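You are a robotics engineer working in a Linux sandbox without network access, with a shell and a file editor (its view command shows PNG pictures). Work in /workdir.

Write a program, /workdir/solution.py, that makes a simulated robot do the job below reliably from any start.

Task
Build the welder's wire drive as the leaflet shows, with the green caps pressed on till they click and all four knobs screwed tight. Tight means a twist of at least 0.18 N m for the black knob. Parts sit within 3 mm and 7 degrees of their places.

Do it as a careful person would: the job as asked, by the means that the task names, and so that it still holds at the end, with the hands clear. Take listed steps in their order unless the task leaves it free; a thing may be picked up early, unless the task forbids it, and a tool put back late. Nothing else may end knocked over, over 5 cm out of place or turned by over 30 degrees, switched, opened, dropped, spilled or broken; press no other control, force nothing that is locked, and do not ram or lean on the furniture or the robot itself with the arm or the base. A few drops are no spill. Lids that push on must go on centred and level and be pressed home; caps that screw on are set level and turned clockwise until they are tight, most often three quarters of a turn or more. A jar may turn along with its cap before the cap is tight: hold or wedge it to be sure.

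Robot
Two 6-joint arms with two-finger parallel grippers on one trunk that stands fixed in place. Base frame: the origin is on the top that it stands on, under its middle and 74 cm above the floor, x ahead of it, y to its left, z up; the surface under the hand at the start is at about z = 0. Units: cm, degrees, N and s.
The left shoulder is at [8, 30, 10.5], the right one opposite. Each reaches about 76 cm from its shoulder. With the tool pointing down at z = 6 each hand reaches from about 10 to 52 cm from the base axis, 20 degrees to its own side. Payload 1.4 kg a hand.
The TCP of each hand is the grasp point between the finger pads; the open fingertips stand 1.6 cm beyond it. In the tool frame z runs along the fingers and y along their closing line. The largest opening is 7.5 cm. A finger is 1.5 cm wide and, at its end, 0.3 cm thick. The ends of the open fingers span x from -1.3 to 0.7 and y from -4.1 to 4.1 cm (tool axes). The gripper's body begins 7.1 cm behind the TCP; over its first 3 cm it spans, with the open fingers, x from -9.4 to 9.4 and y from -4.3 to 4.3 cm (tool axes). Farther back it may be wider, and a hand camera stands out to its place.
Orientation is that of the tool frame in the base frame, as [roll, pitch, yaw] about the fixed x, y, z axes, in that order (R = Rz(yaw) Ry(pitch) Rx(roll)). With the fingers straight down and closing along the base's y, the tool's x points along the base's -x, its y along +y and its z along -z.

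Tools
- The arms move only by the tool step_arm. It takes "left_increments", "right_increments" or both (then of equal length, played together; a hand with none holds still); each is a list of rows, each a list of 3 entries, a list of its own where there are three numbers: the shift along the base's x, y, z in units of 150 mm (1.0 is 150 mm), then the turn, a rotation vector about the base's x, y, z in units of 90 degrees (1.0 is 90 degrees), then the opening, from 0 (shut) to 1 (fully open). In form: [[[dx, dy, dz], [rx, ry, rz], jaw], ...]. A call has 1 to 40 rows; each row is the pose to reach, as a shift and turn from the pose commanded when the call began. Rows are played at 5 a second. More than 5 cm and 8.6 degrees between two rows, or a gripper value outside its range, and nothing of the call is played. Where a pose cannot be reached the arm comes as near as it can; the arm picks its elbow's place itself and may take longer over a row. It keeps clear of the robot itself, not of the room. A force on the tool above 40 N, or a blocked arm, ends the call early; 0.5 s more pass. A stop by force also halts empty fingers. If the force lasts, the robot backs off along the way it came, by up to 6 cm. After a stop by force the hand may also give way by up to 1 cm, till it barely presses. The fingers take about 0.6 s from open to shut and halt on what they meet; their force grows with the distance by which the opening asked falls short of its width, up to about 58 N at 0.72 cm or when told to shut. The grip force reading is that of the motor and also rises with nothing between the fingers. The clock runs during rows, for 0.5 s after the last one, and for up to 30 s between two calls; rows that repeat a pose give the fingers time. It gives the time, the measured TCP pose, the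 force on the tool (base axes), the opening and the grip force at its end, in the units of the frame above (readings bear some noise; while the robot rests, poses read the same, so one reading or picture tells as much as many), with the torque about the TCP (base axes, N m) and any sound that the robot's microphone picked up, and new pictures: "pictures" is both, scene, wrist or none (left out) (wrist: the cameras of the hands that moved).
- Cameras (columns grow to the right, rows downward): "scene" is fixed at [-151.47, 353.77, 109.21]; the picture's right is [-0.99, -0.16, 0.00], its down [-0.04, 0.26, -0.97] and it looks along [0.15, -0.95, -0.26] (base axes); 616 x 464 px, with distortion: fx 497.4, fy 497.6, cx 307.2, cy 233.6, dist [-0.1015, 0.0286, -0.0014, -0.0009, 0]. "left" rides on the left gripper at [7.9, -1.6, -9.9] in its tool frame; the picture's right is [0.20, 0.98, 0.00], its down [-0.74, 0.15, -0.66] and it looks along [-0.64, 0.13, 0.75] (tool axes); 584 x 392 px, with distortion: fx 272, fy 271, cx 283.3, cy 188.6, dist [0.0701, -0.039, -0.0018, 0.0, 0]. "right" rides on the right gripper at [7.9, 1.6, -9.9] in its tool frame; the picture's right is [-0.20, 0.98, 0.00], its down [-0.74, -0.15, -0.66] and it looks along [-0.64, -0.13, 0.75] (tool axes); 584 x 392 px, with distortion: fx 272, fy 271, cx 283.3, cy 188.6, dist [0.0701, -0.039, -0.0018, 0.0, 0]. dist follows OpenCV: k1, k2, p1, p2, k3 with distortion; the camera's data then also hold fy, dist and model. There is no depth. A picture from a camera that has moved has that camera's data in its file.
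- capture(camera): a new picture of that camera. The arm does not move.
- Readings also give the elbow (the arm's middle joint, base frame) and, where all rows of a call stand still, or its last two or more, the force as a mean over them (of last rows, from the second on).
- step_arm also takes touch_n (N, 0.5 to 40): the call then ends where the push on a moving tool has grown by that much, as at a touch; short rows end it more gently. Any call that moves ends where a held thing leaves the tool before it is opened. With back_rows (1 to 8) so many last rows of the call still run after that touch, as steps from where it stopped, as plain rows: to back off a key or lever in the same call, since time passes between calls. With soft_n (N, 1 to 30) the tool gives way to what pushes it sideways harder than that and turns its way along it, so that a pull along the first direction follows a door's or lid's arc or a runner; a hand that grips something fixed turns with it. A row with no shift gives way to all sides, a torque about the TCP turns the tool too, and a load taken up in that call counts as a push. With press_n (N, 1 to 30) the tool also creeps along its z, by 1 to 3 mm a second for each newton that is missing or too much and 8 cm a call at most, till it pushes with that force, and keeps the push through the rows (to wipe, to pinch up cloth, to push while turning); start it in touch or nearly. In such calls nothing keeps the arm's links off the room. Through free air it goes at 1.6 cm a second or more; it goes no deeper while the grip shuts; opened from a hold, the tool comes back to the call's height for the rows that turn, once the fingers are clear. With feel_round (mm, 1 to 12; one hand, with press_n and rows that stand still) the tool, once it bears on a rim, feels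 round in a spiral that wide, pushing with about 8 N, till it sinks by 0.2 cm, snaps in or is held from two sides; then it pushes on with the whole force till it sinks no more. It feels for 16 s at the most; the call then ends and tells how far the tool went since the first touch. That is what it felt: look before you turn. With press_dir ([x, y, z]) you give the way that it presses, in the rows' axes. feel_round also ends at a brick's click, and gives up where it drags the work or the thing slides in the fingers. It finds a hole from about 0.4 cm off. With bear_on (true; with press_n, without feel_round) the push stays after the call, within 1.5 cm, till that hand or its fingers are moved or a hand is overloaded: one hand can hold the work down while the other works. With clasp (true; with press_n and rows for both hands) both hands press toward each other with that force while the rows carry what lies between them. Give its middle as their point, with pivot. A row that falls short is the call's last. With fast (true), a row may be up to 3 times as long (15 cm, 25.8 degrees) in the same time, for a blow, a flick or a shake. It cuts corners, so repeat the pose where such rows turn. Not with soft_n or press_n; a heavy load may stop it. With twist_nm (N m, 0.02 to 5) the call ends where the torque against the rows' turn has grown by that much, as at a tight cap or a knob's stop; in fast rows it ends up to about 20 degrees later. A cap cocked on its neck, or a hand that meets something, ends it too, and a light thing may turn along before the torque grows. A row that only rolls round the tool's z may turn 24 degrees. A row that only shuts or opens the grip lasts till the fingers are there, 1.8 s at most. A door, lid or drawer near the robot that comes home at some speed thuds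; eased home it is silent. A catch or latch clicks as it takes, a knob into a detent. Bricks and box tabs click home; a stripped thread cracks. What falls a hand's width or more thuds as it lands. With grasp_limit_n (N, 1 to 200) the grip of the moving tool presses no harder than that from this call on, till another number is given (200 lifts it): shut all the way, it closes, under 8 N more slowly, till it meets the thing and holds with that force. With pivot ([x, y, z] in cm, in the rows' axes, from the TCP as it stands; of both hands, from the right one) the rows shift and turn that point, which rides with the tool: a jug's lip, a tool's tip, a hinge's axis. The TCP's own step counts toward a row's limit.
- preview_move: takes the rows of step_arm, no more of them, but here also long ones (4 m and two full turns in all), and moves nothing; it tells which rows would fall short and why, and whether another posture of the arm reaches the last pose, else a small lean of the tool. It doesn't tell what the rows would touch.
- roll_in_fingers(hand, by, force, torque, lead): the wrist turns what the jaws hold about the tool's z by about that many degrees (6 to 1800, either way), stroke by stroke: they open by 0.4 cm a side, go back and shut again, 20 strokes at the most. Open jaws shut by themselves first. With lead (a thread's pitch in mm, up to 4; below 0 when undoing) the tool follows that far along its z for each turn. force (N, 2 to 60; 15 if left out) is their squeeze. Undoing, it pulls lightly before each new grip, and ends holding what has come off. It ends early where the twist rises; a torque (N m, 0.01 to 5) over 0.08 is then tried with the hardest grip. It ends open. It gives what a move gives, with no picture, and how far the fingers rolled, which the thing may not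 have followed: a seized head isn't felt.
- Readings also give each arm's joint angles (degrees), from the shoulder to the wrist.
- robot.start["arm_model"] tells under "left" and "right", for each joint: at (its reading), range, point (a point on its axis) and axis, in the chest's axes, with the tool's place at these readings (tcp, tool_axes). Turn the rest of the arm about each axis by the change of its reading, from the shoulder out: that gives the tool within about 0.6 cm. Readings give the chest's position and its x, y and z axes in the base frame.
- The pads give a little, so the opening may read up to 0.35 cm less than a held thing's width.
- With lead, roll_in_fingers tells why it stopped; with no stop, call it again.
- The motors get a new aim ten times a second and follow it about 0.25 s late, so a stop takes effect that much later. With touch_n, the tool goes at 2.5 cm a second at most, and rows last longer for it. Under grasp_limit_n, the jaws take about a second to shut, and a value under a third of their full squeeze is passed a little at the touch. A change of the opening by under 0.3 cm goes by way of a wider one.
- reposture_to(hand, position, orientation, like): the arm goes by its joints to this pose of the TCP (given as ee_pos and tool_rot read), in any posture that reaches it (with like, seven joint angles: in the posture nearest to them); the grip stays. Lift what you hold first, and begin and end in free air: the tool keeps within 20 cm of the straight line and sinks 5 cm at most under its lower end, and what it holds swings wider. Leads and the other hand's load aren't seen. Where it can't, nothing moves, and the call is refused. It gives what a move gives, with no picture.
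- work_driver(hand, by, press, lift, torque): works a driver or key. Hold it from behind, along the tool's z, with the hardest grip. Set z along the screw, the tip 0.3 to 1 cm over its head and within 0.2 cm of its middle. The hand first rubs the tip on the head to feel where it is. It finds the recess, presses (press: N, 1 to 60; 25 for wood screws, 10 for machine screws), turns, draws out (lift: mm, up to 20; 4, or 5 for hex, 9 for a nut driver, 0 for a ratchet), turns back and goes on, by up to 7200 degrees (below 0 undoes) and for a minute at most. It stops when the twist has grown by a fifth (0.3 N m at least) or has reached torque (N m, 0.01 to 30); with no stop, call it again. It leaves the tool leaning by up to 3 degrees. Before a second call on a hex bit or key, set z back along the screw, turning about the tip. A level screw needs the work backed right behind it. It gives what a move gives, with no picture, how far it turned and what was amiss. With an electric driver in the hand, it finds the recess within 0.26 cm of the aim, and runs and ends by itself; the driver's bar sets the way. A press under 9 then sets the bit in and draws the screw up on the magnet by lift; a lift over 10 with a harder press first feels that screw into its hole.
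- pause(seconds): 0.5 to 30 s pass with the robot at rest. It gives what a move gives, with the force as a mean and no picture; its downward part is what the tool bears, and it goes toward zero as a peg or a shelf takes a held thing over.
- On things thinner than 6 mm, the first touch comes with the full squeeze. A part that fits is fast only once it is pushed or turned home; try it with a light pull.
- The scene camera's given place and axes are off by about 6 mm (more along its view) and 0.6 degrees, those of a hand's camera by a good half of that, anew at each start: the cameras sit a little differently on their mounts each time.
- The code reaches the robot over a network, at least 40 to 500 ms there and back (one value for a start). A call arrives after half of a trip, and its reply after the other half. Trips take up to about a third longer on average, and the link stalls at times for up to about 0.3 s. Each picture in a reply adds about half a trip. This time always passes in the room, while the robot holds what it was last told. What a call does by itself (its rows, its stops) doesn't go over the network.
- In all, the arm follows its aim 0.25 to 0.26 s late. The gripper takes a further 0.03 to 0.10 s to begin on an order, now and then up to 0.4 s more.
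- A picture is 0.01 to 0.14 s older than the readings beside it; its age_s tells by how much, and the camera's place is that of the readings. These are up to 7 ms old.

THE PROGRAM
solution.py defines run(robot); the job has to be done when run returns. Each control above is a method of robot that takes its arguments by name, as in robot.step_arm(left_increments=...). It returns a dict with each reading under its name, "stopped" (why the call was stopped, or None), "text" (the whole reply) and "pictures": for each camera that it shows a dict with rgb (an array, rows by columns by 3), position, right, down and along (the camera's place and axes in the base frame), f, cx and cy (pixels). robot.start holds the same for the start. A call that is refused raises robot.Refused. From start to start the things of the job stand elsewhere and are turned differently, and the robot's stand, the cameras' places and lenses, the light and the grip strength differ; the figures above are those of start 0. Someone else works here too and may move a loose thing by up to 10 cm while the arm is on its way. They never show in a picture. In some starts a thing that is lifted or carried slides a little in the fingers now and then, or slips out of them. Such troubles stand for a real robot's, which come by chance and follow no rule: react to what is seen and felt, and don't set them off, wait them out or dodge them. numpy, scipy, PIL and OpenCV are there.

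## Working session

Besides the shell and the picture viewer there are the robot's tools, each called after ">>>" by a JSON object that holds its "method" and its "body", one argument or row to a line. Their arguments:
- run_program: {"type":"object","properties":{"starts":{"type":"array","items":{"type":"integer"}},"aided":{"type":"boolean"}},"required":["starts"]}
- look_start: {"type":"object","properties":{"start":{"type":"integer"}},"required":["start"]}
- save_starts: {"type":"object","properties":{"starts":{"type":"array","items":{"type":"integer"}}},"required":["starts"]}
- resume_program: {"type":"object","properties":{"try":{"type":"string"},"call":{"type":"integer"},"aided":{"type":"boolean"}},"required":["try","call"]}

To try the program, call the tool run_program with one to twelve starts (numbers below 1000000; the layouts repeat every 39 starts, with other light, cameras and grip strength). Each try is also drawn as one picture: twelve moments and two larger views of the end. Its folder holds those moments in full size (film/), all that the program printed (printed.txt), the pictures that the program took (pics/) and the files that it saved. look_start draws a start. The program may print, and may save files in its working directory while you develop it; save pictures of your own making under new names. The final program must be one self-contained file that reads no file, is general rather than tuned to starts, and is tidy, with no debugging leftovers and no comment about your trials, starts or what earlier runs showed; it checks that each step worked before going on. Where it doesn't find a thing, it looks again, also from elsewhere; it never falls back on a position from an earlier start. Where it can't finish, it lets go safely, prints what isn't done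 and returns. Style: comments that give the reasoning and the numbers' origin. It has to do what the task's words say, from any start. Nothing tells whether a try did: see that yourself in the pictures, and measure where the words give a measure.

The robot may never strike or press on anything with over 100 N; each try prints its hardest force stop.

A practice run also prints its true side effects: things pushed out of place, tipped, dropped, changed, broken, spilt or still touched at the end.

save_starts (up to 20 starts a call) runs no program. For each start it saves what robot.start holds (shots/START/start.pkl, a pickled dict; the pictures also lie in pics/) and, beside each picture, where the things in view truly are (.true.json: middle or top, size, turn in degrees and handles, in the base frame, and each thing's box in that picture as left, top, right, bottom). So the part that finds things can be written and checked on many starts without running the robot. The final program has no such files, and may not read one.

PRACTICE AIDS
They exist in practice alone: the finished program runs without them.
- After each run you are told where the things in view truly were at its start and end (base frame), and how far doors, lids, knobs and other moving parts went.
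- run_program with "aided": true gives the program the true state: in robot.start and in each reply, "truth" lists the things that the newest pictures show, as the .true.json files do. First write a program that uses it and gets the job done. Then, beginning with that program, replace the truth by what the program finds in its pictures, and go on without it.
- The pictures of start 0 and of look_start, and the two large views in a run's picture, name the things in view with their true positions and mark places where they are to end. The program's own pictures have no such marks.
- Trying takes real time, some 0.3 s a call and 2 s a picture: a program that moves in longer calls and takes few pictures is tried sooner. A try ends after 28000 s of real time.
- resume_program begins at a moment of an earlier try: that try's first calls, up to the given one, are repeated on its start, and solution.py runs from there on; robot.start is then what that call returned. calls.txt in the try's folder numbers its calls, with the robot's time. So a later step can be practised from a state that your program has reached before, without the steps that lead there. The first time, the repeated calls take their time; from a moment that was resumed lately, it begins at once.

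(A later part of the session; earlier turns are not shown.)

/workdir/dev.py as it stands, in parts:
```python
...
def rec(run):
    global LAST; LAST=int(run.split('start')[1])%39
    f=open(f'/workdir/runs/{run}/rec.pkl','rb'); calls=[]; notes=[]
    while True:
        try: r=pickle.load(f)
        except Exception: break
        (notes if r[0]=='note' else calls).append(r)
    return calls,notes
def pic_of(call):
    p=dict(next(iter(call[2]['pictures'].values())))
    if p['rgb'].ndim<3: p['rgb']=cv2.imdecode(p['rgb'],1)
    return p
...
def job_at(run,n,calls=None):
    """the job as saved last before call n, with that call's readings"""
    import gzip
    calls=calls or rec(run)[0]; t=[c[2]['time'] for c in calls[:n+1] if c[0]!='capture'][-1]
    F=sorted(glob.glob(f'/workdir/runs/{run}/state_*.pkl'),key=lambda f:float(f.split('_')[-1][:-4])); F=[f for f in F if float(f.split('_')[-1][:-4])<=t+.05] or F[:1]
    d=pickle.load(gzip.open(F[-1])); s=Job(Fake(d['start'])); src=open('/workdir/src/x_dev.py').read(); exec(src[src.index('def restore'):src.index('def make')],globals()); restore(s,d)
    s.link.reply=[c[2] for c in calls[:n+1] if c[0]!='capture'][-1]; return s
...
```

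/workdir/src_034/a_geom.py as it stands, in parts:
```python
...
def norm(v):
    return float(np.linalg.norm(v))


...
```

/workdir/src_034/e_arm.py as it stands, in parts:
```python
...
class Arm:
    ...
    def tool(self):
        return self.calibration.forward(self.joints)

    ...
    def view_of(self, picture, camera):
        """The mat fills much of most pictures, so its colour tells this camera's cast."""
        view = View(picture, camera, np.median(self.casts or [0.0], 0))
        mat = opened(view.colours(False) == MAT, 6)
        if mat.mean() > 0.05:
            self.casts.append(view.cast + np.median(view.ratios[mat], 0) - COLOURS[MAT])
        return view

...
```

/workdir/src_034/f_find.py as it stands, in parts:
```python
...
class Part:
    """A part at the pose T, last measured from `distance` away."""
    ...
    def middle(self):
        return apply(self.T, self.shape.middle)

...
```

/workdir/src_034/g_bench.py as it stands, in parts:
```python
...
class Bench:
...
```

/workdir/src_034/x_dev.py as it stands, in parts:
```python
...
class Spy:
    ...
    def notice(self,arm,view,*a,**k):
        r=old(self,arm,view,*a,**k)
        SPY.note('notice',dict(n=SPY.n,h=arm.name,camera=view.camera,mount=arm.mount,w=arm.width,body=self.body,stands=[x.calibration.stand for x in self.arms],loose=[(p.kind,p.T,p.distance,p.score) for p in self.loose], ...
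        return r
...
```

View /workdir/pics/m.png

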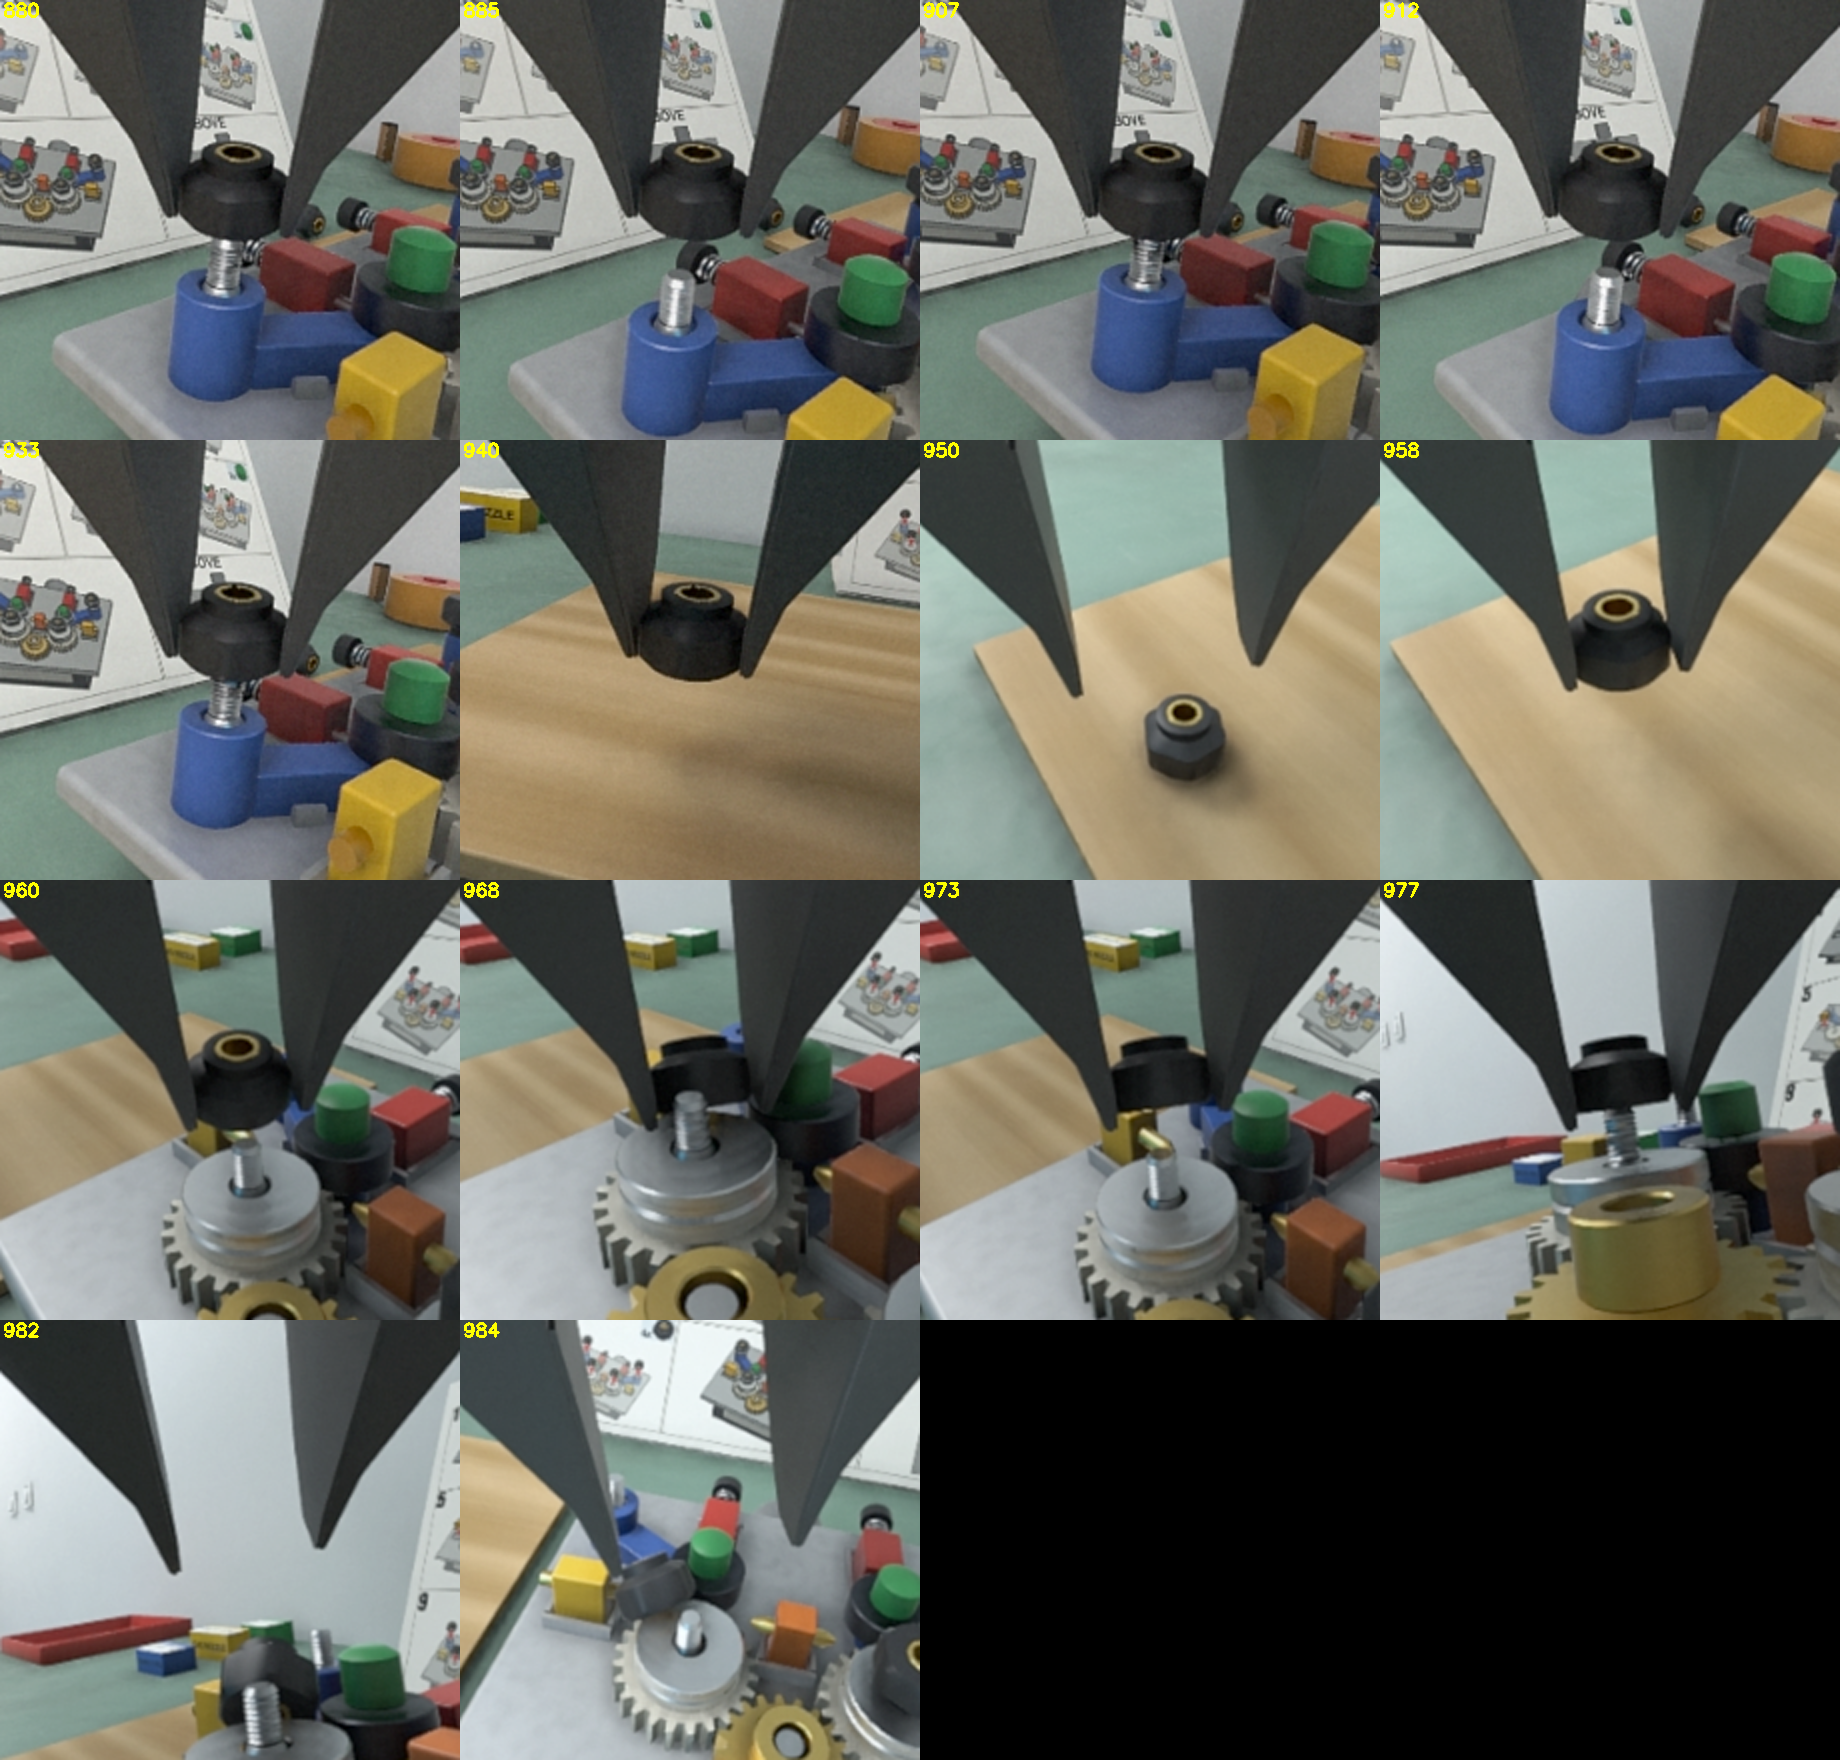

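```bash
cd /workdir && grep -E "approach knob|set down" runs/034_start132/log.txt | awk '$1>600 && $1<990' | cut -c1-150; cat t47.py; python t47.py 034_start132 950; python see.py 034_start132 z 820-856 950
```

```text
627 1452s c129 approach knob [ 36.95 -30.61   1.8 ] 0 right cost 2.8 lean 7 score 20.3 [0.28 1.09] False 
741 1749s c136 approach knob [23.37 15.94  1.82] 0 right cost 3.6 lean 15 score 20.2 [0.12 1.62] False 
849 2020s c141 approach knob [27.9  24.62  0.8 ] 0 left cost 4.9 lean 23 score 3.4 [0.34 3.28] False 
943 2198s c144   set down [22.04 10.01  1.32] [0.01 0.   0.42] [0.6, -0.7, 2.6]
950 2222s c146 approach knob [22.59  9.8   1.89] 0 right cost 3.0 lean 15 score 1.7 [0.67 5.36] False 
986 2286s c151 approach knob [ 51.41 -30.89   1.58] 1 right cost 12.0 lean 24 score 6.6 [ 0.43 15.89] True 
988 2290s c152 approach knob [ 51.53 -30.83   1.49] 1 right cost 12.0 lean 38 score 13.2 [ 0.15 10.85] True 
"""t47.py run n... : replay notice at these calls, listing hypotheses near the picture's middle, with colour map"""
from dev import *
run=sys.argv[1]; calls,notes=rec(run); old=Blob.odds; ims=[]
def odds(self,part,match):
    r=old(self,part,match)
    if norm(part.middle-self.view.eye)<24:
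        coloured, whole = self.masks(part.kind, part.T)
        own, solid, shown = cv2.getRectSubPix(self.layers, whole.shape, (self.HALF, self.HALF)).transpose(2, 0, 1); near = grown(whole, 1)
        H.append((r,part.kind,part.T,f"{part.kind}{part.rest} {r:.1f} fill {np.where(coloured, own, solid)[whole].mean():.2f} spill {own[grown(whole, 5) & ~near].mean():.2f} sup {match.support:.2f} len {match.length/self.size:.1f} at {part.middle} tilt {angle(part.T[:3,:3]@rests(part.kind)[part.rest][2,:3],Z):.0f}"))
    return r
Blob.odds=odds
PAL=np.array([(60,90,60),(200,160,110),(130,130,130),(0,255,0),(0,0,255),(255,0,0),(255,255,0),(255,128,0),(170,140,0),(0,0,0)],'uint8')
for _,tag,d in notes:
    if tag!='notice' or str(d['n']) not in sys.argv[2:]: continue
    p=pic_of(calls[d['n']]); v=View(p,d['camera'])
    s=job_at(run,d['n'],calls); b=s.bench; arm=[a for a in b.arms if a.name==d['h']][0]; b.loose=[]; b.built=[Part(k,T) for k,T in d['built']]; H=[]
    v=arm.view_of(p,d['camera']); b.flat=set() if os.environ.get('FALL') else b.flat; b.notice(arm,v); H.sort(key=lambda h:-h[0]); print(d['n']); [print('   ',h[3]) for h in H[:4]]
    c=v.colours(np.zeros((392,584),bool)); B=(170,30,420,230)
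    ims+=[draw(v,p['rgb'],[(SHAPES[h[1]],h[2],[],(255,0,255)) for h in H[:1]],2,B),draw(v,PAL[c],[],2,B)]
os.path.exists('pics/m.png') and os.remove('pics/m.png'); mont(ims,'pics/m.png',4,1,False)
950
    knob2 9.1 fill 0.86 spill 0.03 sup 0.63 len 11.6 at [22.97 10.42  1.82] tilt 1
    knob0 2.0 fill 0.82 spill 0.00 sup 0.46 len 9.9 at [22.53  9.67  2.04] tilt 1
    knob1 -3.2 fill 0.83 spill 0.03 sup 0.41 len 9.1 at [22.93 10.35  1.91] tilt 2
    knob1 -4.5 fill 0.80 spill 0.00 sup 0.31 len 10.4 at [22.21  9.27  2.78] tilt 2
```

View /workdir/pics/m.png

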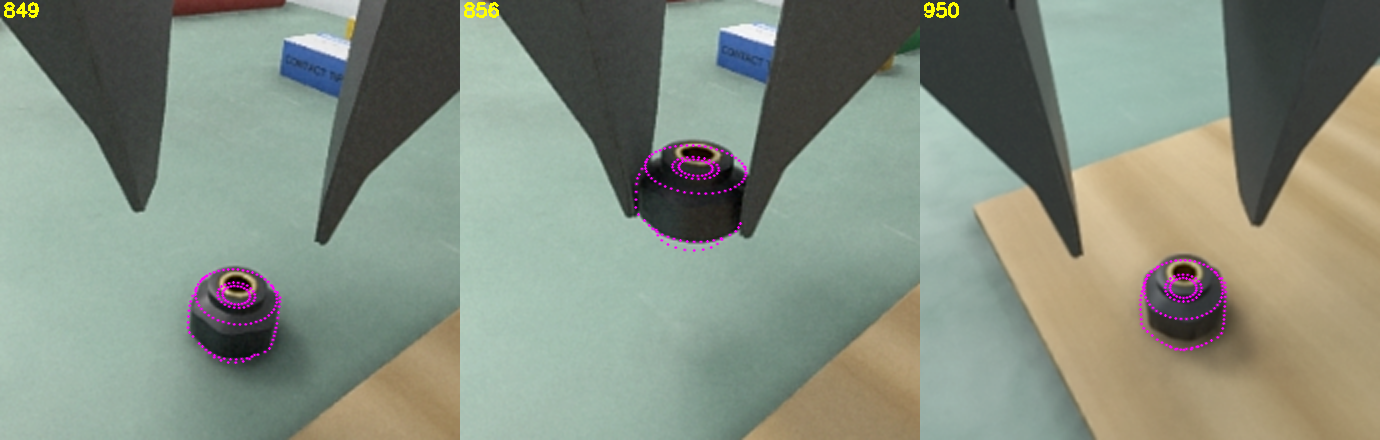

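```bash
cd /workdir && sed -i 's/b.loose=\[\]; b.built/b.loose=b.loose if os.environ.get("KNOWN") else []; b.built/' t47.py && KNOWN=1 python t47.py 034_start132 849 950;  python t47.py 034_start132 849 950; python - <<'E'
from dev import *
calls,notes=rec('034_start132'); last=None
for _,t,d in notes:
    if t=='notice' and d['n']<990:
        L=[(x[0],Part(x[0],x[1]).rest,Part(x[0],x[1]).middle.round(1).tolist(),round(x[2]),round(x[3],1)) for x in d['loose'] if x[0] in('knob','roller') and min(norm(x[1][:2,3]-p) for p in((27.9,24.6),(22.5,9.8)))<2.5]
        if L!=last: print(d['n'],L)
        last=L
E
```

```text
849
    knob0 2.5 fill 0.55 spill 0.00 sup 0.46 len 13.1 at [28.11 24.87  0.5 ] tilt 1
950
    knob2 9.1 fill 0.86 spill 0.03 sup 0.63 len 11.6 at [22.97 10.42  1.82] tilt 1
    knob0 2.0 fill 0.82 spill 0.00 sup 0.46 len 9.9 at [22.53  9.67  2.04] tilt 1
    knob1 -3.2 fill 0.83 spill 0.03 sup 0.41 len 9.1 at [22.93 10.35  1.91] tilt 2
    knob1 -4.5 fill 0.80 spill 0.00 sup 0.31 len 10.4 at [22.21  9.27  2.78] tilt 2
849
    knob2 7.3 fill 0.88 spill 0.08 sup 0.62 len 10.2 at [28.12 24.87  0.94] tilt 1
    knob0 0.2 fill 0.86 spill 0.01 sup 0.43 len 8.7 at [27.62 24.22  0.97] tilt 1
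    knob1 -4.0 fill 0.84 spill 0.01 sup 0.34 len 10.1 at [27.22 23.96  1.57] tilt 9
    knob1 -4.5 fill 0.86 spill 0.01 sup 0.31 len 11.1 at [27.61 24.08  1.13] tilt 3
950
    knob2 9.1 fill 0.86 spill 0.03 sup 0.63 len 11.6 at [22.97 10.42  1.82] tilt 1
    knob0 2.0 fill 0.82 spill 0.00 sup 0.46 len 9.9 at [22.53  9.67  2.04] tilt 1
    knob1 -3.2 fill 0.83 spill 0.03 sup 0.41 len 9.1 at [22.93 10.35  1.91] tilt 2
    knob1 -4.5 fill 0.80 spill 0.00 sup 0.31 len 10.4 at [22.21  9.27  2.78] tilt 2
12 []
14 [('roller', 0, [21.4, 8.4, 1.4], 38, np.float64(10.2))]
29 [('roller', 0, [21.4, 8.2, 1.4], 35, np.float64(10.1))]
35 [('roller', 0, [21.4, 8.2, 1.4], 35, np.float64(10.1)), ('knob', 0, [27.9, 25.0, 0.9], 27, np.float64(12.6))]
86 [('roller', 0, [21.4, 8.4, 1.5], 35, np.float64(6.5)), ('knob', 0, [27.9, 25.0, 0.9], 27, np.float64(12.6))]
128 [('roller', 0, [21.3, 8.3, 1.5], 28, np.float64(8.4)), ('knob', 0, [27.9, 25.0, 0.9], 27, np.float64(12.6))]
236 [('roller', 0, [21.3, 8.2, 1.4], 30, np.float64(9.6)), ('knob', 0, [27.9, 25.0, 0.9], 27, np.float64(12.6))]
520 [('roller', 0, [21.4, 8.2, 1.5], 18, np.float64(11.7)), ('knob', 0, [27.9, 25.0, 0.9], 27, np.float64(12.6))]
547 [('knob', 0, [27.9, 25.0, 0.9], 27, np.float64(12.6))]
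849 [('knob', 0, [27.9, 24.6, 0.8], 17, np.float64(3.4))]
950 [('knob', 0, [22.6, 9.8, 1.9], 18, np.float64(1.7))]
986 []
```

View /workdir/pics/m.png

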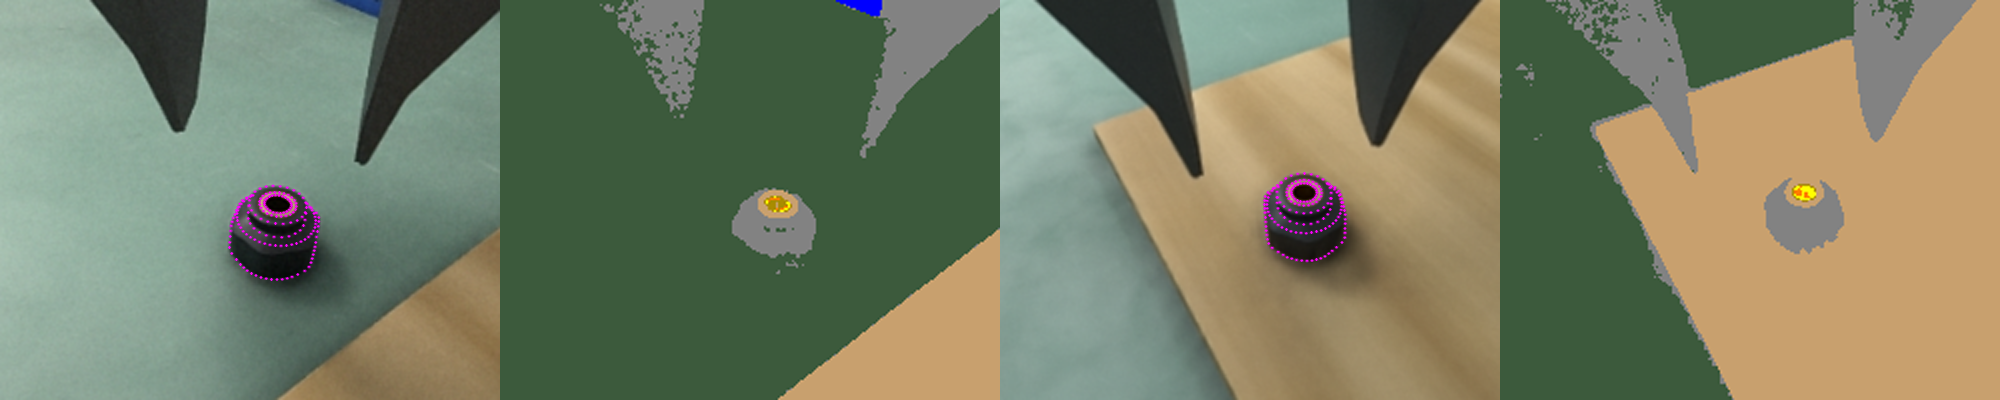

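```bash
cd /workdir && cat > t70.py <<'E'
from dev import *
run=sys.argv[1]; calls,notes=rec(run); old=Bench.identify
def ident(self,arm,blob,kinds,known,on_plate):
    r=old(self,arm,blob,kinds,known,on_plate)
    print('  blob',blob.pixel,round(blob.size),kinds,'known',known and known.middle,'->',r and (r.kind,r.rest,r.middle,round(r.score,1)))
    return r
Bench.identify=ident
for _,tag,d in notes:
    if tag!='notice' or str(d['n']) not in sys.argv[2:]: continue
    p=pic_of(calls[d['n']]); s=job_at(run,d['n'],calls); b=s.bench; arm=[a for a in b.arms if a.name==d['h']][0]
    v=arm.view_of(p,d['camera']); print(d['n']); b.notice(arm,v,anew=min(b.loose,key=lambda p:norm(p.middle-arm.tool[:3,3])))
E
python t70.py 034_start132 849 950
```

```text
849
  blob [246.65 236.37] 22 [] known None -> None
  blob [542.3 233.3] 48 [] known None -> None
  blob [522.55 255.05] 28 [] known None -> None
  blob [542.3 233.3] 48 [] known None -> None
  blob [280.55 127.25] 17 [] known None -> None
  blob [542.3 233.3] 48 [] known None -> None
  blob [547.66 234.13] 45 [] known None -> None
  blob [563.75 212.42] 12 [] known None -> None
  blob [454.98 248.76] 7 [] known None -> None
  blob [484.  250.9] 5 [] known None -> None
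  blob [539.81  40.36] 48 [] known None -> None
  blob [282.66 112.05] 25 ['knob'] known [27.88 24.96  0.9 ] -> ('knob', 0, array([27.9 , 24.62,  0.8 ]), np.float64(3.4))
  blob [565.95 213.79] 19 ['knob'] known None -> None
  blob [238.86 248.15] 14 [] known None -> None
  blob [425.96 248.17] 13 ['knob'] known None -> None
  blob [485.84 237.97] 13 ['knob'] known None -> None
  blob [467.9  241.23] 9 ['knob'] known None -> None
  blob [435.72 246.08] 9 ['knob'] known None -> None
  blob [457.03 242.71] 9 ['knob'] known None -> None
  blob [475.78 239.86] 8 ['knob'] known None -> None
  blob [446.9 244.2] 8 ['knob'] known None -> None
  blob [407.92 255.89] 6 ['knob'] known None -> None
  blob [475.7  244.41] 30 ['knob'] known None -> None
  blob [454.83 249.49] 27 ['knob'] known None -> None
  blob [566.41 214.17] 19 ['knob'] known None -> None
  blob [518.73 204.19] 18 ['knob'] known None -> None
  blob [426.25 249.39] 15 ['knob'] known None -> None
950
  blob [267.35 133.2 ] 11 [] known None -> None
  blob [549.31 163.78] 80 ['knob'] known None -> None
  blob [270.83 117.05] 27 ['knob'] known None -> None
  blob [438.65 188.66] 16 [] known None -> None
  blob [428.4  188.25] 14 [] known None -> None
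  blob [449.48 249.61] 6 [] known None -> None
  blob [553.14 156.16] 74 ['knob'] known None -> None
  blob [264.87 114.18] 34 ['knob'] known None -> ('knob', 2, array([22.97, 10.44,  1.8 ]), np.float64(9.1))
```

```bash
cd /workdir && sed '/def fit/,$d' src/d_view.py; cat src/b_shape.py; grep -n "^def \|^class " src/a_geom.py
```

```text
# ----------------------------------------------------------------------------
# Pictures, and fitting a shape's edges to them.
# ----------------------------------------------------------------------------
def moved(T, change, about):
    """T after a small move: a turn (last three numbers) about a point, then a shift."""
    return shifted(turned(T, rot(change[3:]), about), change[:3])


def spread_of(shift, turn, arm=(0, 0, 0)):
    """Columns of one-sigma moves: shifts, and turns about a point that lies `arm` behind the thing."""
    spread = np.eye(6)
    spread[:3, 3:] = np.radians(np.cross(np.eye(3), arm).T)
    return spread * np.r_[np.broadcast_to(shift, 3), np.broadcast_to(turn, 3)]


# Colours as log(red / green) and log(blue / green), measured in pictures. Shade hardly changes these ratios.
COLOURS = np.array([(-0.2, -0.1), (0.25, -0.42), (-0.03, 0.03), (-0.79, -0.52), (-0.34, 0.55), (1.1, -0.15),
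                    (0.15, -1.0), (0.56, -0.73), (0.17, -0.73)], np.float32)
MAT, WOOD, GREY, GREEN, BLUE, RED, YELLOW, ORANGE, BRASS, HIDDEN = range(10)


def disc(radius):
    return cv2.getStructuringElement(cv2.MORPH_ELLIPSE, (2 * int(radius) + 1,) * 2)


def grown(mask, radius):
    return cv2.dilate(mask.astype(np.uint8), disc(radius)) > 0


def opened(mask, radius):
    """The mask without all that is thinner than a disc."""
    return grown(~grown(~mask, radius), radius)


def painted(size, polygons):
    """A mask of that width and height with the hulls of these sets of pixels filled."""
    mask = np.zeros(tuple(size)[::-1], np.uint8)
    for pixels in polygons:
        cv2.fillConvexPoly(mask, cv2.convexHull(np.round(pixels * 16).astype(np.int32)), 1, shift=4)
    return mask > 0


def patches(mask):
    """The number of each cell's connected patch, and that patch's area."""
    _, numbers, stats, _ = cv2.connectedComponentsWithStats(mask.astype(np.uint8), connectivity=4)
    return numbers, stats[numbers, cv2.CC_STAT_AREA] * mask


class Match:
    """A fitted pose, its information matrix, and how much of the edge length was found."""

    def __init__(self, T, information=None, support=0.0, length=0.0):
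        self.T, self.information, self.support, self.length = T, information, support, length


class View:
    """A picture with the pose and the colour cast of its camera."""

    def __init__(self, picture, camera, cast=0.0):
        self.camera, self.cast = camera, cast
        self.focal = np.array([picture["f"], picture["fy"]])
        self.centre = np.array([picture["cx"], picture["cy"]])
        self.lens = picture["dist"]
        self.rgb = cv2.GaussianBlur(np.asarray(picture["rgb"], np.float32), (0, 0), 0.6)
        self.size = np.array(self.rgb.shape[1::-1])
        self.slopes = [cv2.Scharr(self.rgb, -1, *order, scale=1 / 32) for order in ((1, 0), (0, 1))]
        self.grain = float(np.median(np.linalg.norm(self.slopes[0][::4, ::4], axis=2)))

    @property
    def eye(self):
        return self.camera[:3, 3]

    def seen_from(self, camera):
        view = copy.copy(self)
        view.camera = camera
        return view

    def ratios(self):
        logs = np.log(self.rgb + 4)  # the offset keeps the grain of black things from looking like colour
        return logs[..., ::2] - logs[..., 1:2] - self.cast

    def colours(self, hidden):
        """The nearest colour of each pixel, or HIDDEN where that mask is set."""
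        nearest = np.argmax(self.ratios @ COLOURS.T - np.sum(COLOURS ** 2, 1) / 2, 2)
        # Glare bleaches yellow and orange to nearly the colour of wood, whose hue lies between theirs.
        bleached, (red, blue) = (nearest == WOOD) & (self.rgb[..., 0] > 225), self.ratios.transpose(2, 0, 1)
        return np.select([hidden, bleached & (red > 0.3), bleached & (red < -0.15 * blue)], [HIDDEN, ORANGE, YELLOW], nearest)

    def silhouette(self, shape, T):
        return painted(self.size, [self.project(apply(T, solid)) for solid in shape.solids])

    def sample(self, image, points, outside):
        pixels = np.round(self.project(points)).astype(int)
        inside = np.clip(pixels, 0, self.size - 1)
        return np.where((inside == pixels).all(-1), image[inside[..., 1], inside[..., 0]], outside)

    def scale(self, point):
        """Pixels to a cm at that point."""
        return self.focal[0] / max((point - self.eye) @ self.camera[:3, 2], 1.0)

    def across(self, one, other):
        """How far apart two points are across the line of sight, which a picture tells to a millimetre."""
        return norm(np.cross(one - other, unit(other - self.eye)))

    def at_height(self, pixel, z):
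        ray = self.rays(pixel)
        return self.eye + ray * (z - self.eye[2]) / min(ray[2], -0.01)

    def distort(self, flat):
        k1, k2, p1, p2, k3 = self.lens
        x, y = flat[..., 0], flat[..., 1]
        r2 = np.minimum(x * x + y * y, 2.0)  # beyond the picture's corners the series folds back
        scale = 1 + r2 * (k1 + r2 * (k2 + r2 * k3))
        return np.stack([x * scale + 2 * p1 * x * y + p2 * (r2 + 2 * x * x),
                         y * scale + 2 * p2 * x * y + p1 * (r2 + 2 * y * y)], -1)

    def project(self, points):
        local = (points - self.eye) @ self.camera[:3, :3]
        flat = np.clip(local[..., :2] / np.maximum(local[..., 2:], 1e-3), -5, 5)
        return self.distort(flat) * self.focal + self.centre

    def rays(self, pixels):
        flat = seen = (np.asarray(pixels, float) - self.centre) / self.focal
        for _ in range(4):
            flat = flat + seen - self.distort(flat)
        return unit(np.concatenate([flat, np.ones_like(flat[..., :1])], -1)) @ self.camera[:3, :3].T

    def shows(self, points, blockers=(), border=3):
        """Which points lie in the picture and behind none of the (shape, pose, margin) blockers."""
        pixels = self.project(points)
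        shown = ((pixels > border) & (pixels < self.size - 1 - border)).all(1)
        for shape, T, margin in blockers:
            back = inv(T)
            shown[shown] = ~shape.hides(apply(back, points[shown]), apply(back, self.eye), margin)
        return shown

    def outline(self, shape, T, blockers):
        """The visible edge samples: their points, pixels, normals and lengths in pixels."""
        points, strokes = shape.edges_from(apply(inv(T), self.eye))
        points, strokes = apply(T, points), strokes @ T[:3, :3].T
        shown = self.shows(points, blockers)
        pixels = self.project(points[shown])
        along = self.project(points[shown] + strokes[shown]) - pixels
        return points[shown], pixels, unit(along)[:, ::-1] * [1, -1], np.linalg.norm(along, axis=1)

    def crossings(self, pixels, normals, reach):
        """Offsets and strengths (0 to 1) of the clearest edges that cross each search line."""
        offsets = np.arange(-reach - 0.5, reach + 0.6, 0.5)
        grid = (pixels[:, None] + normals[:, None] * offsets[:, None]).astype(np.float32)
        dx, dy = (cv2.remap(slope, grid, None, cv2.INTER_CUBIC) for slope in self.slopes)
        nx, ny = normals.T.astype(np.float32)[:, :, None, None]
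        across = np.linalg.norm(dx * nx + dy * ny, axis=2)
        along = np.linalg.norm(dx * ny - dy * nx, axis=2)[:, 1:-1]
        before, here, after = across[:, :-2], across[:, 1:-1], across[:, 2:]
        # An edge counts by how far it stands out of the grain and of the shading at that brightness.
        bright = cv2.remap(self.rgb, grid, None, cv2.INTER_LINEAR).mean(2)[:, 1:-1]
        clear = np.maximum(here - along - self.grain, 0) * ((here > before) & (here >= after))
        strength = clear / (clear + 1.5 + self.grain + 0.05 * bright)
        exact = offsets[1:-1] + 0.25 * (after - before) / np.maximum(2 * here - before - after, 1e-6)
        best = np.argsort(-strength, axis=1)[:, :min(2 + int(reach / 3), 7)]
        return np.take_along_axis(exact, best, 1), np.take_along_axis(strength, best, 1)



# ----------------------------------------------------------------------------
# Shapes: unions of convex solids. One model serves for seeing and for keeping clear.
# ----------------------------------------------------------------------------
def box(xs, ys, zs):
    return np.array(list(itertools.product(xs, ys, zs)), float)


def circle(radius, z, count=24):
    """A closed level outline round the z axis; the radius may vary from corner to corner."""
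    turn = np.linspace(0, 2 * np.pi, count + 1)
    radius = np.resize(radius, count + 1)
    return np.stack([radius * np.cos(turn), radius * np.sin(turn), np.full(count + 1, z)], 1)


def lathed(profile, at=(0, 0, 0), axis=Z):
    """The corners of a round solid, from (radius, height) pairs."""
    count = 24 if max(radius for radius, _ in profile) > 0.6 else 14
    rings = np.vstack([circle(radius, z, count)[:-1] for radius, z in profile])
    return apply(pose(swing(Z, axis), at), rings)


def rod(radius, start, end, at=(0, 0, 0), axis=Z):
    return lathed([(radius, start), (radius, end)], at, axis)


class Shape:
    """Convex solids, and lines drawn on their faces, with points sampled along all edges."""

    def __init__(self, solids, lines=(), step=0.2):
        self.solids = solids
        edges, planes = [], []
        for corners in solids:
            hull = ConvexHull(corners)
            normals = hull.equations[:, :3]
            planes.append(np.unique(hull.equations.round(4), axis=0))
            for face, opposite in np.argwhere(hull.neighbors > np.arange(len(normals))[:, None]):
                one, other = normals[face], normals[hull.neighbors[face, opposite]]
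                if one @ other < 0.9999:
                    edges.append((*corners[np.delete(hull.simplices[face], opposite)], one, other))
        edges += [(a, b, normal, normal) for line, normal in lines for a, b in zip(line, line[1:])]
        self.planes = np.vstack(planes)
        self.firsts = np.cumsum([0] + [len(p) for p in planes[:-1]])
        start, end, one, other = np.array(edges).transpose(1, 0, 2)
        length = np.linalg.norm(end - start, axis=1)
        counts = np.maximum(np.round(length / step), 1).astype(int)
        edge = np.repeat(np.arange(len(edges)), counts)
        along = np.concatenate([(np.arange(n) + 0.5) / n for n in counts])
        points = start[edge] + along[:, None] * (end - start)[edge]
        # An edge does not show where it is buried, or where another solid carries a face on flush.
        out, across = unit(one + other)[edge], unit(one - other)[edge]
        buried, covered, left, right = (self.distance(points + 0.02 * way) < -0.005
                                        for way in (0, out, across, -across))
        shown = ~buried & (covered | ~(left | right))
        self.points, edge = points[shown], edge[shown]
        self.strokes = ((end - start) / counts[:, None])[edge]
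        self.sides = np.stack([one[edge], other[edge]])
        # The facets of a round solid meet at under 30 degrees and show only in its outline.
        bend = np.sum(one * other, axis=1)[edge]
        self.sharp = (bend < 0.86) | (bend > 0.9999)
        self.corners = np.vstack(solids)
        self.middle = (self.corners.min(0) + self.corners.max(0)) / 2
        self.radius = np.linalg.norm(self.corners - self.middle, axis=1).max()

    def distance(self, points):
        """How far outside the points are at least; below 0 inside."""
        heights = points @ self.planes[:, :3].T + self.planes[:, 3]
        return np.maximum.reduceat(heights, self.firsts, axis=1).min(1)

    def hides(self, points, eye, grown=-0.03):
        """Whether the line from each point to the eye passes through the shape."""
        way = unit(points - eye)
        near = np.linalg.norm(np.cross(way, self.middle - eye), axis=1) < self.radius + 2 * abs(grown)
        start = points[near] @ self.planes[:, :3].T + self.planes[:, 3] - grown
        drop = start - (self.planes @ [*eye, 1] - grown) + 1e-12
        cut = start / drop
        enters = np.maximum.reduceat(np.where(drop > 0, cut, 0), self.firsts, axis=1)
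        leaves = np.minimum.reduceat(np.where(drop < 0, cut, 1), self.firsts, axis=1)
        near[near] = (np.maximum(enters, 0) < np.minimum(leaves, 1)).any(1)
        return near

    def edges_from(self, eye):
        """The sample points that show as edges from there, with their strokes."""
        facing = np.sum(self.sides * (eye - self.points), axis=2) > 0
        chosen = np.flatnonzero((facing[0] != facing[1]) | (self.sharp & facing[0]))
        chosen = chosen[~self.hides(self.points[chosen], eye)]
        return self.points[chosen], self.strokes[chosen]
22:def unit(v):
27:def norm(v):
31:def rot(axis, degrees=1.0):
35:def rotvec(R):
39:def pose(R=None, p=(0, 0, 0)):
50:def apply(T, points):
55:def shifted(T, d):
61:def turned(T, R, about):
66:def angle(a, b):
70:def swing(a, b):
78:def gap(A, B):
83:def blend(A, B, s):
88:def heading(v):
92:def wrap(a, period=360.0):
96:def grid(*axes):
100:class Kinematics:
```

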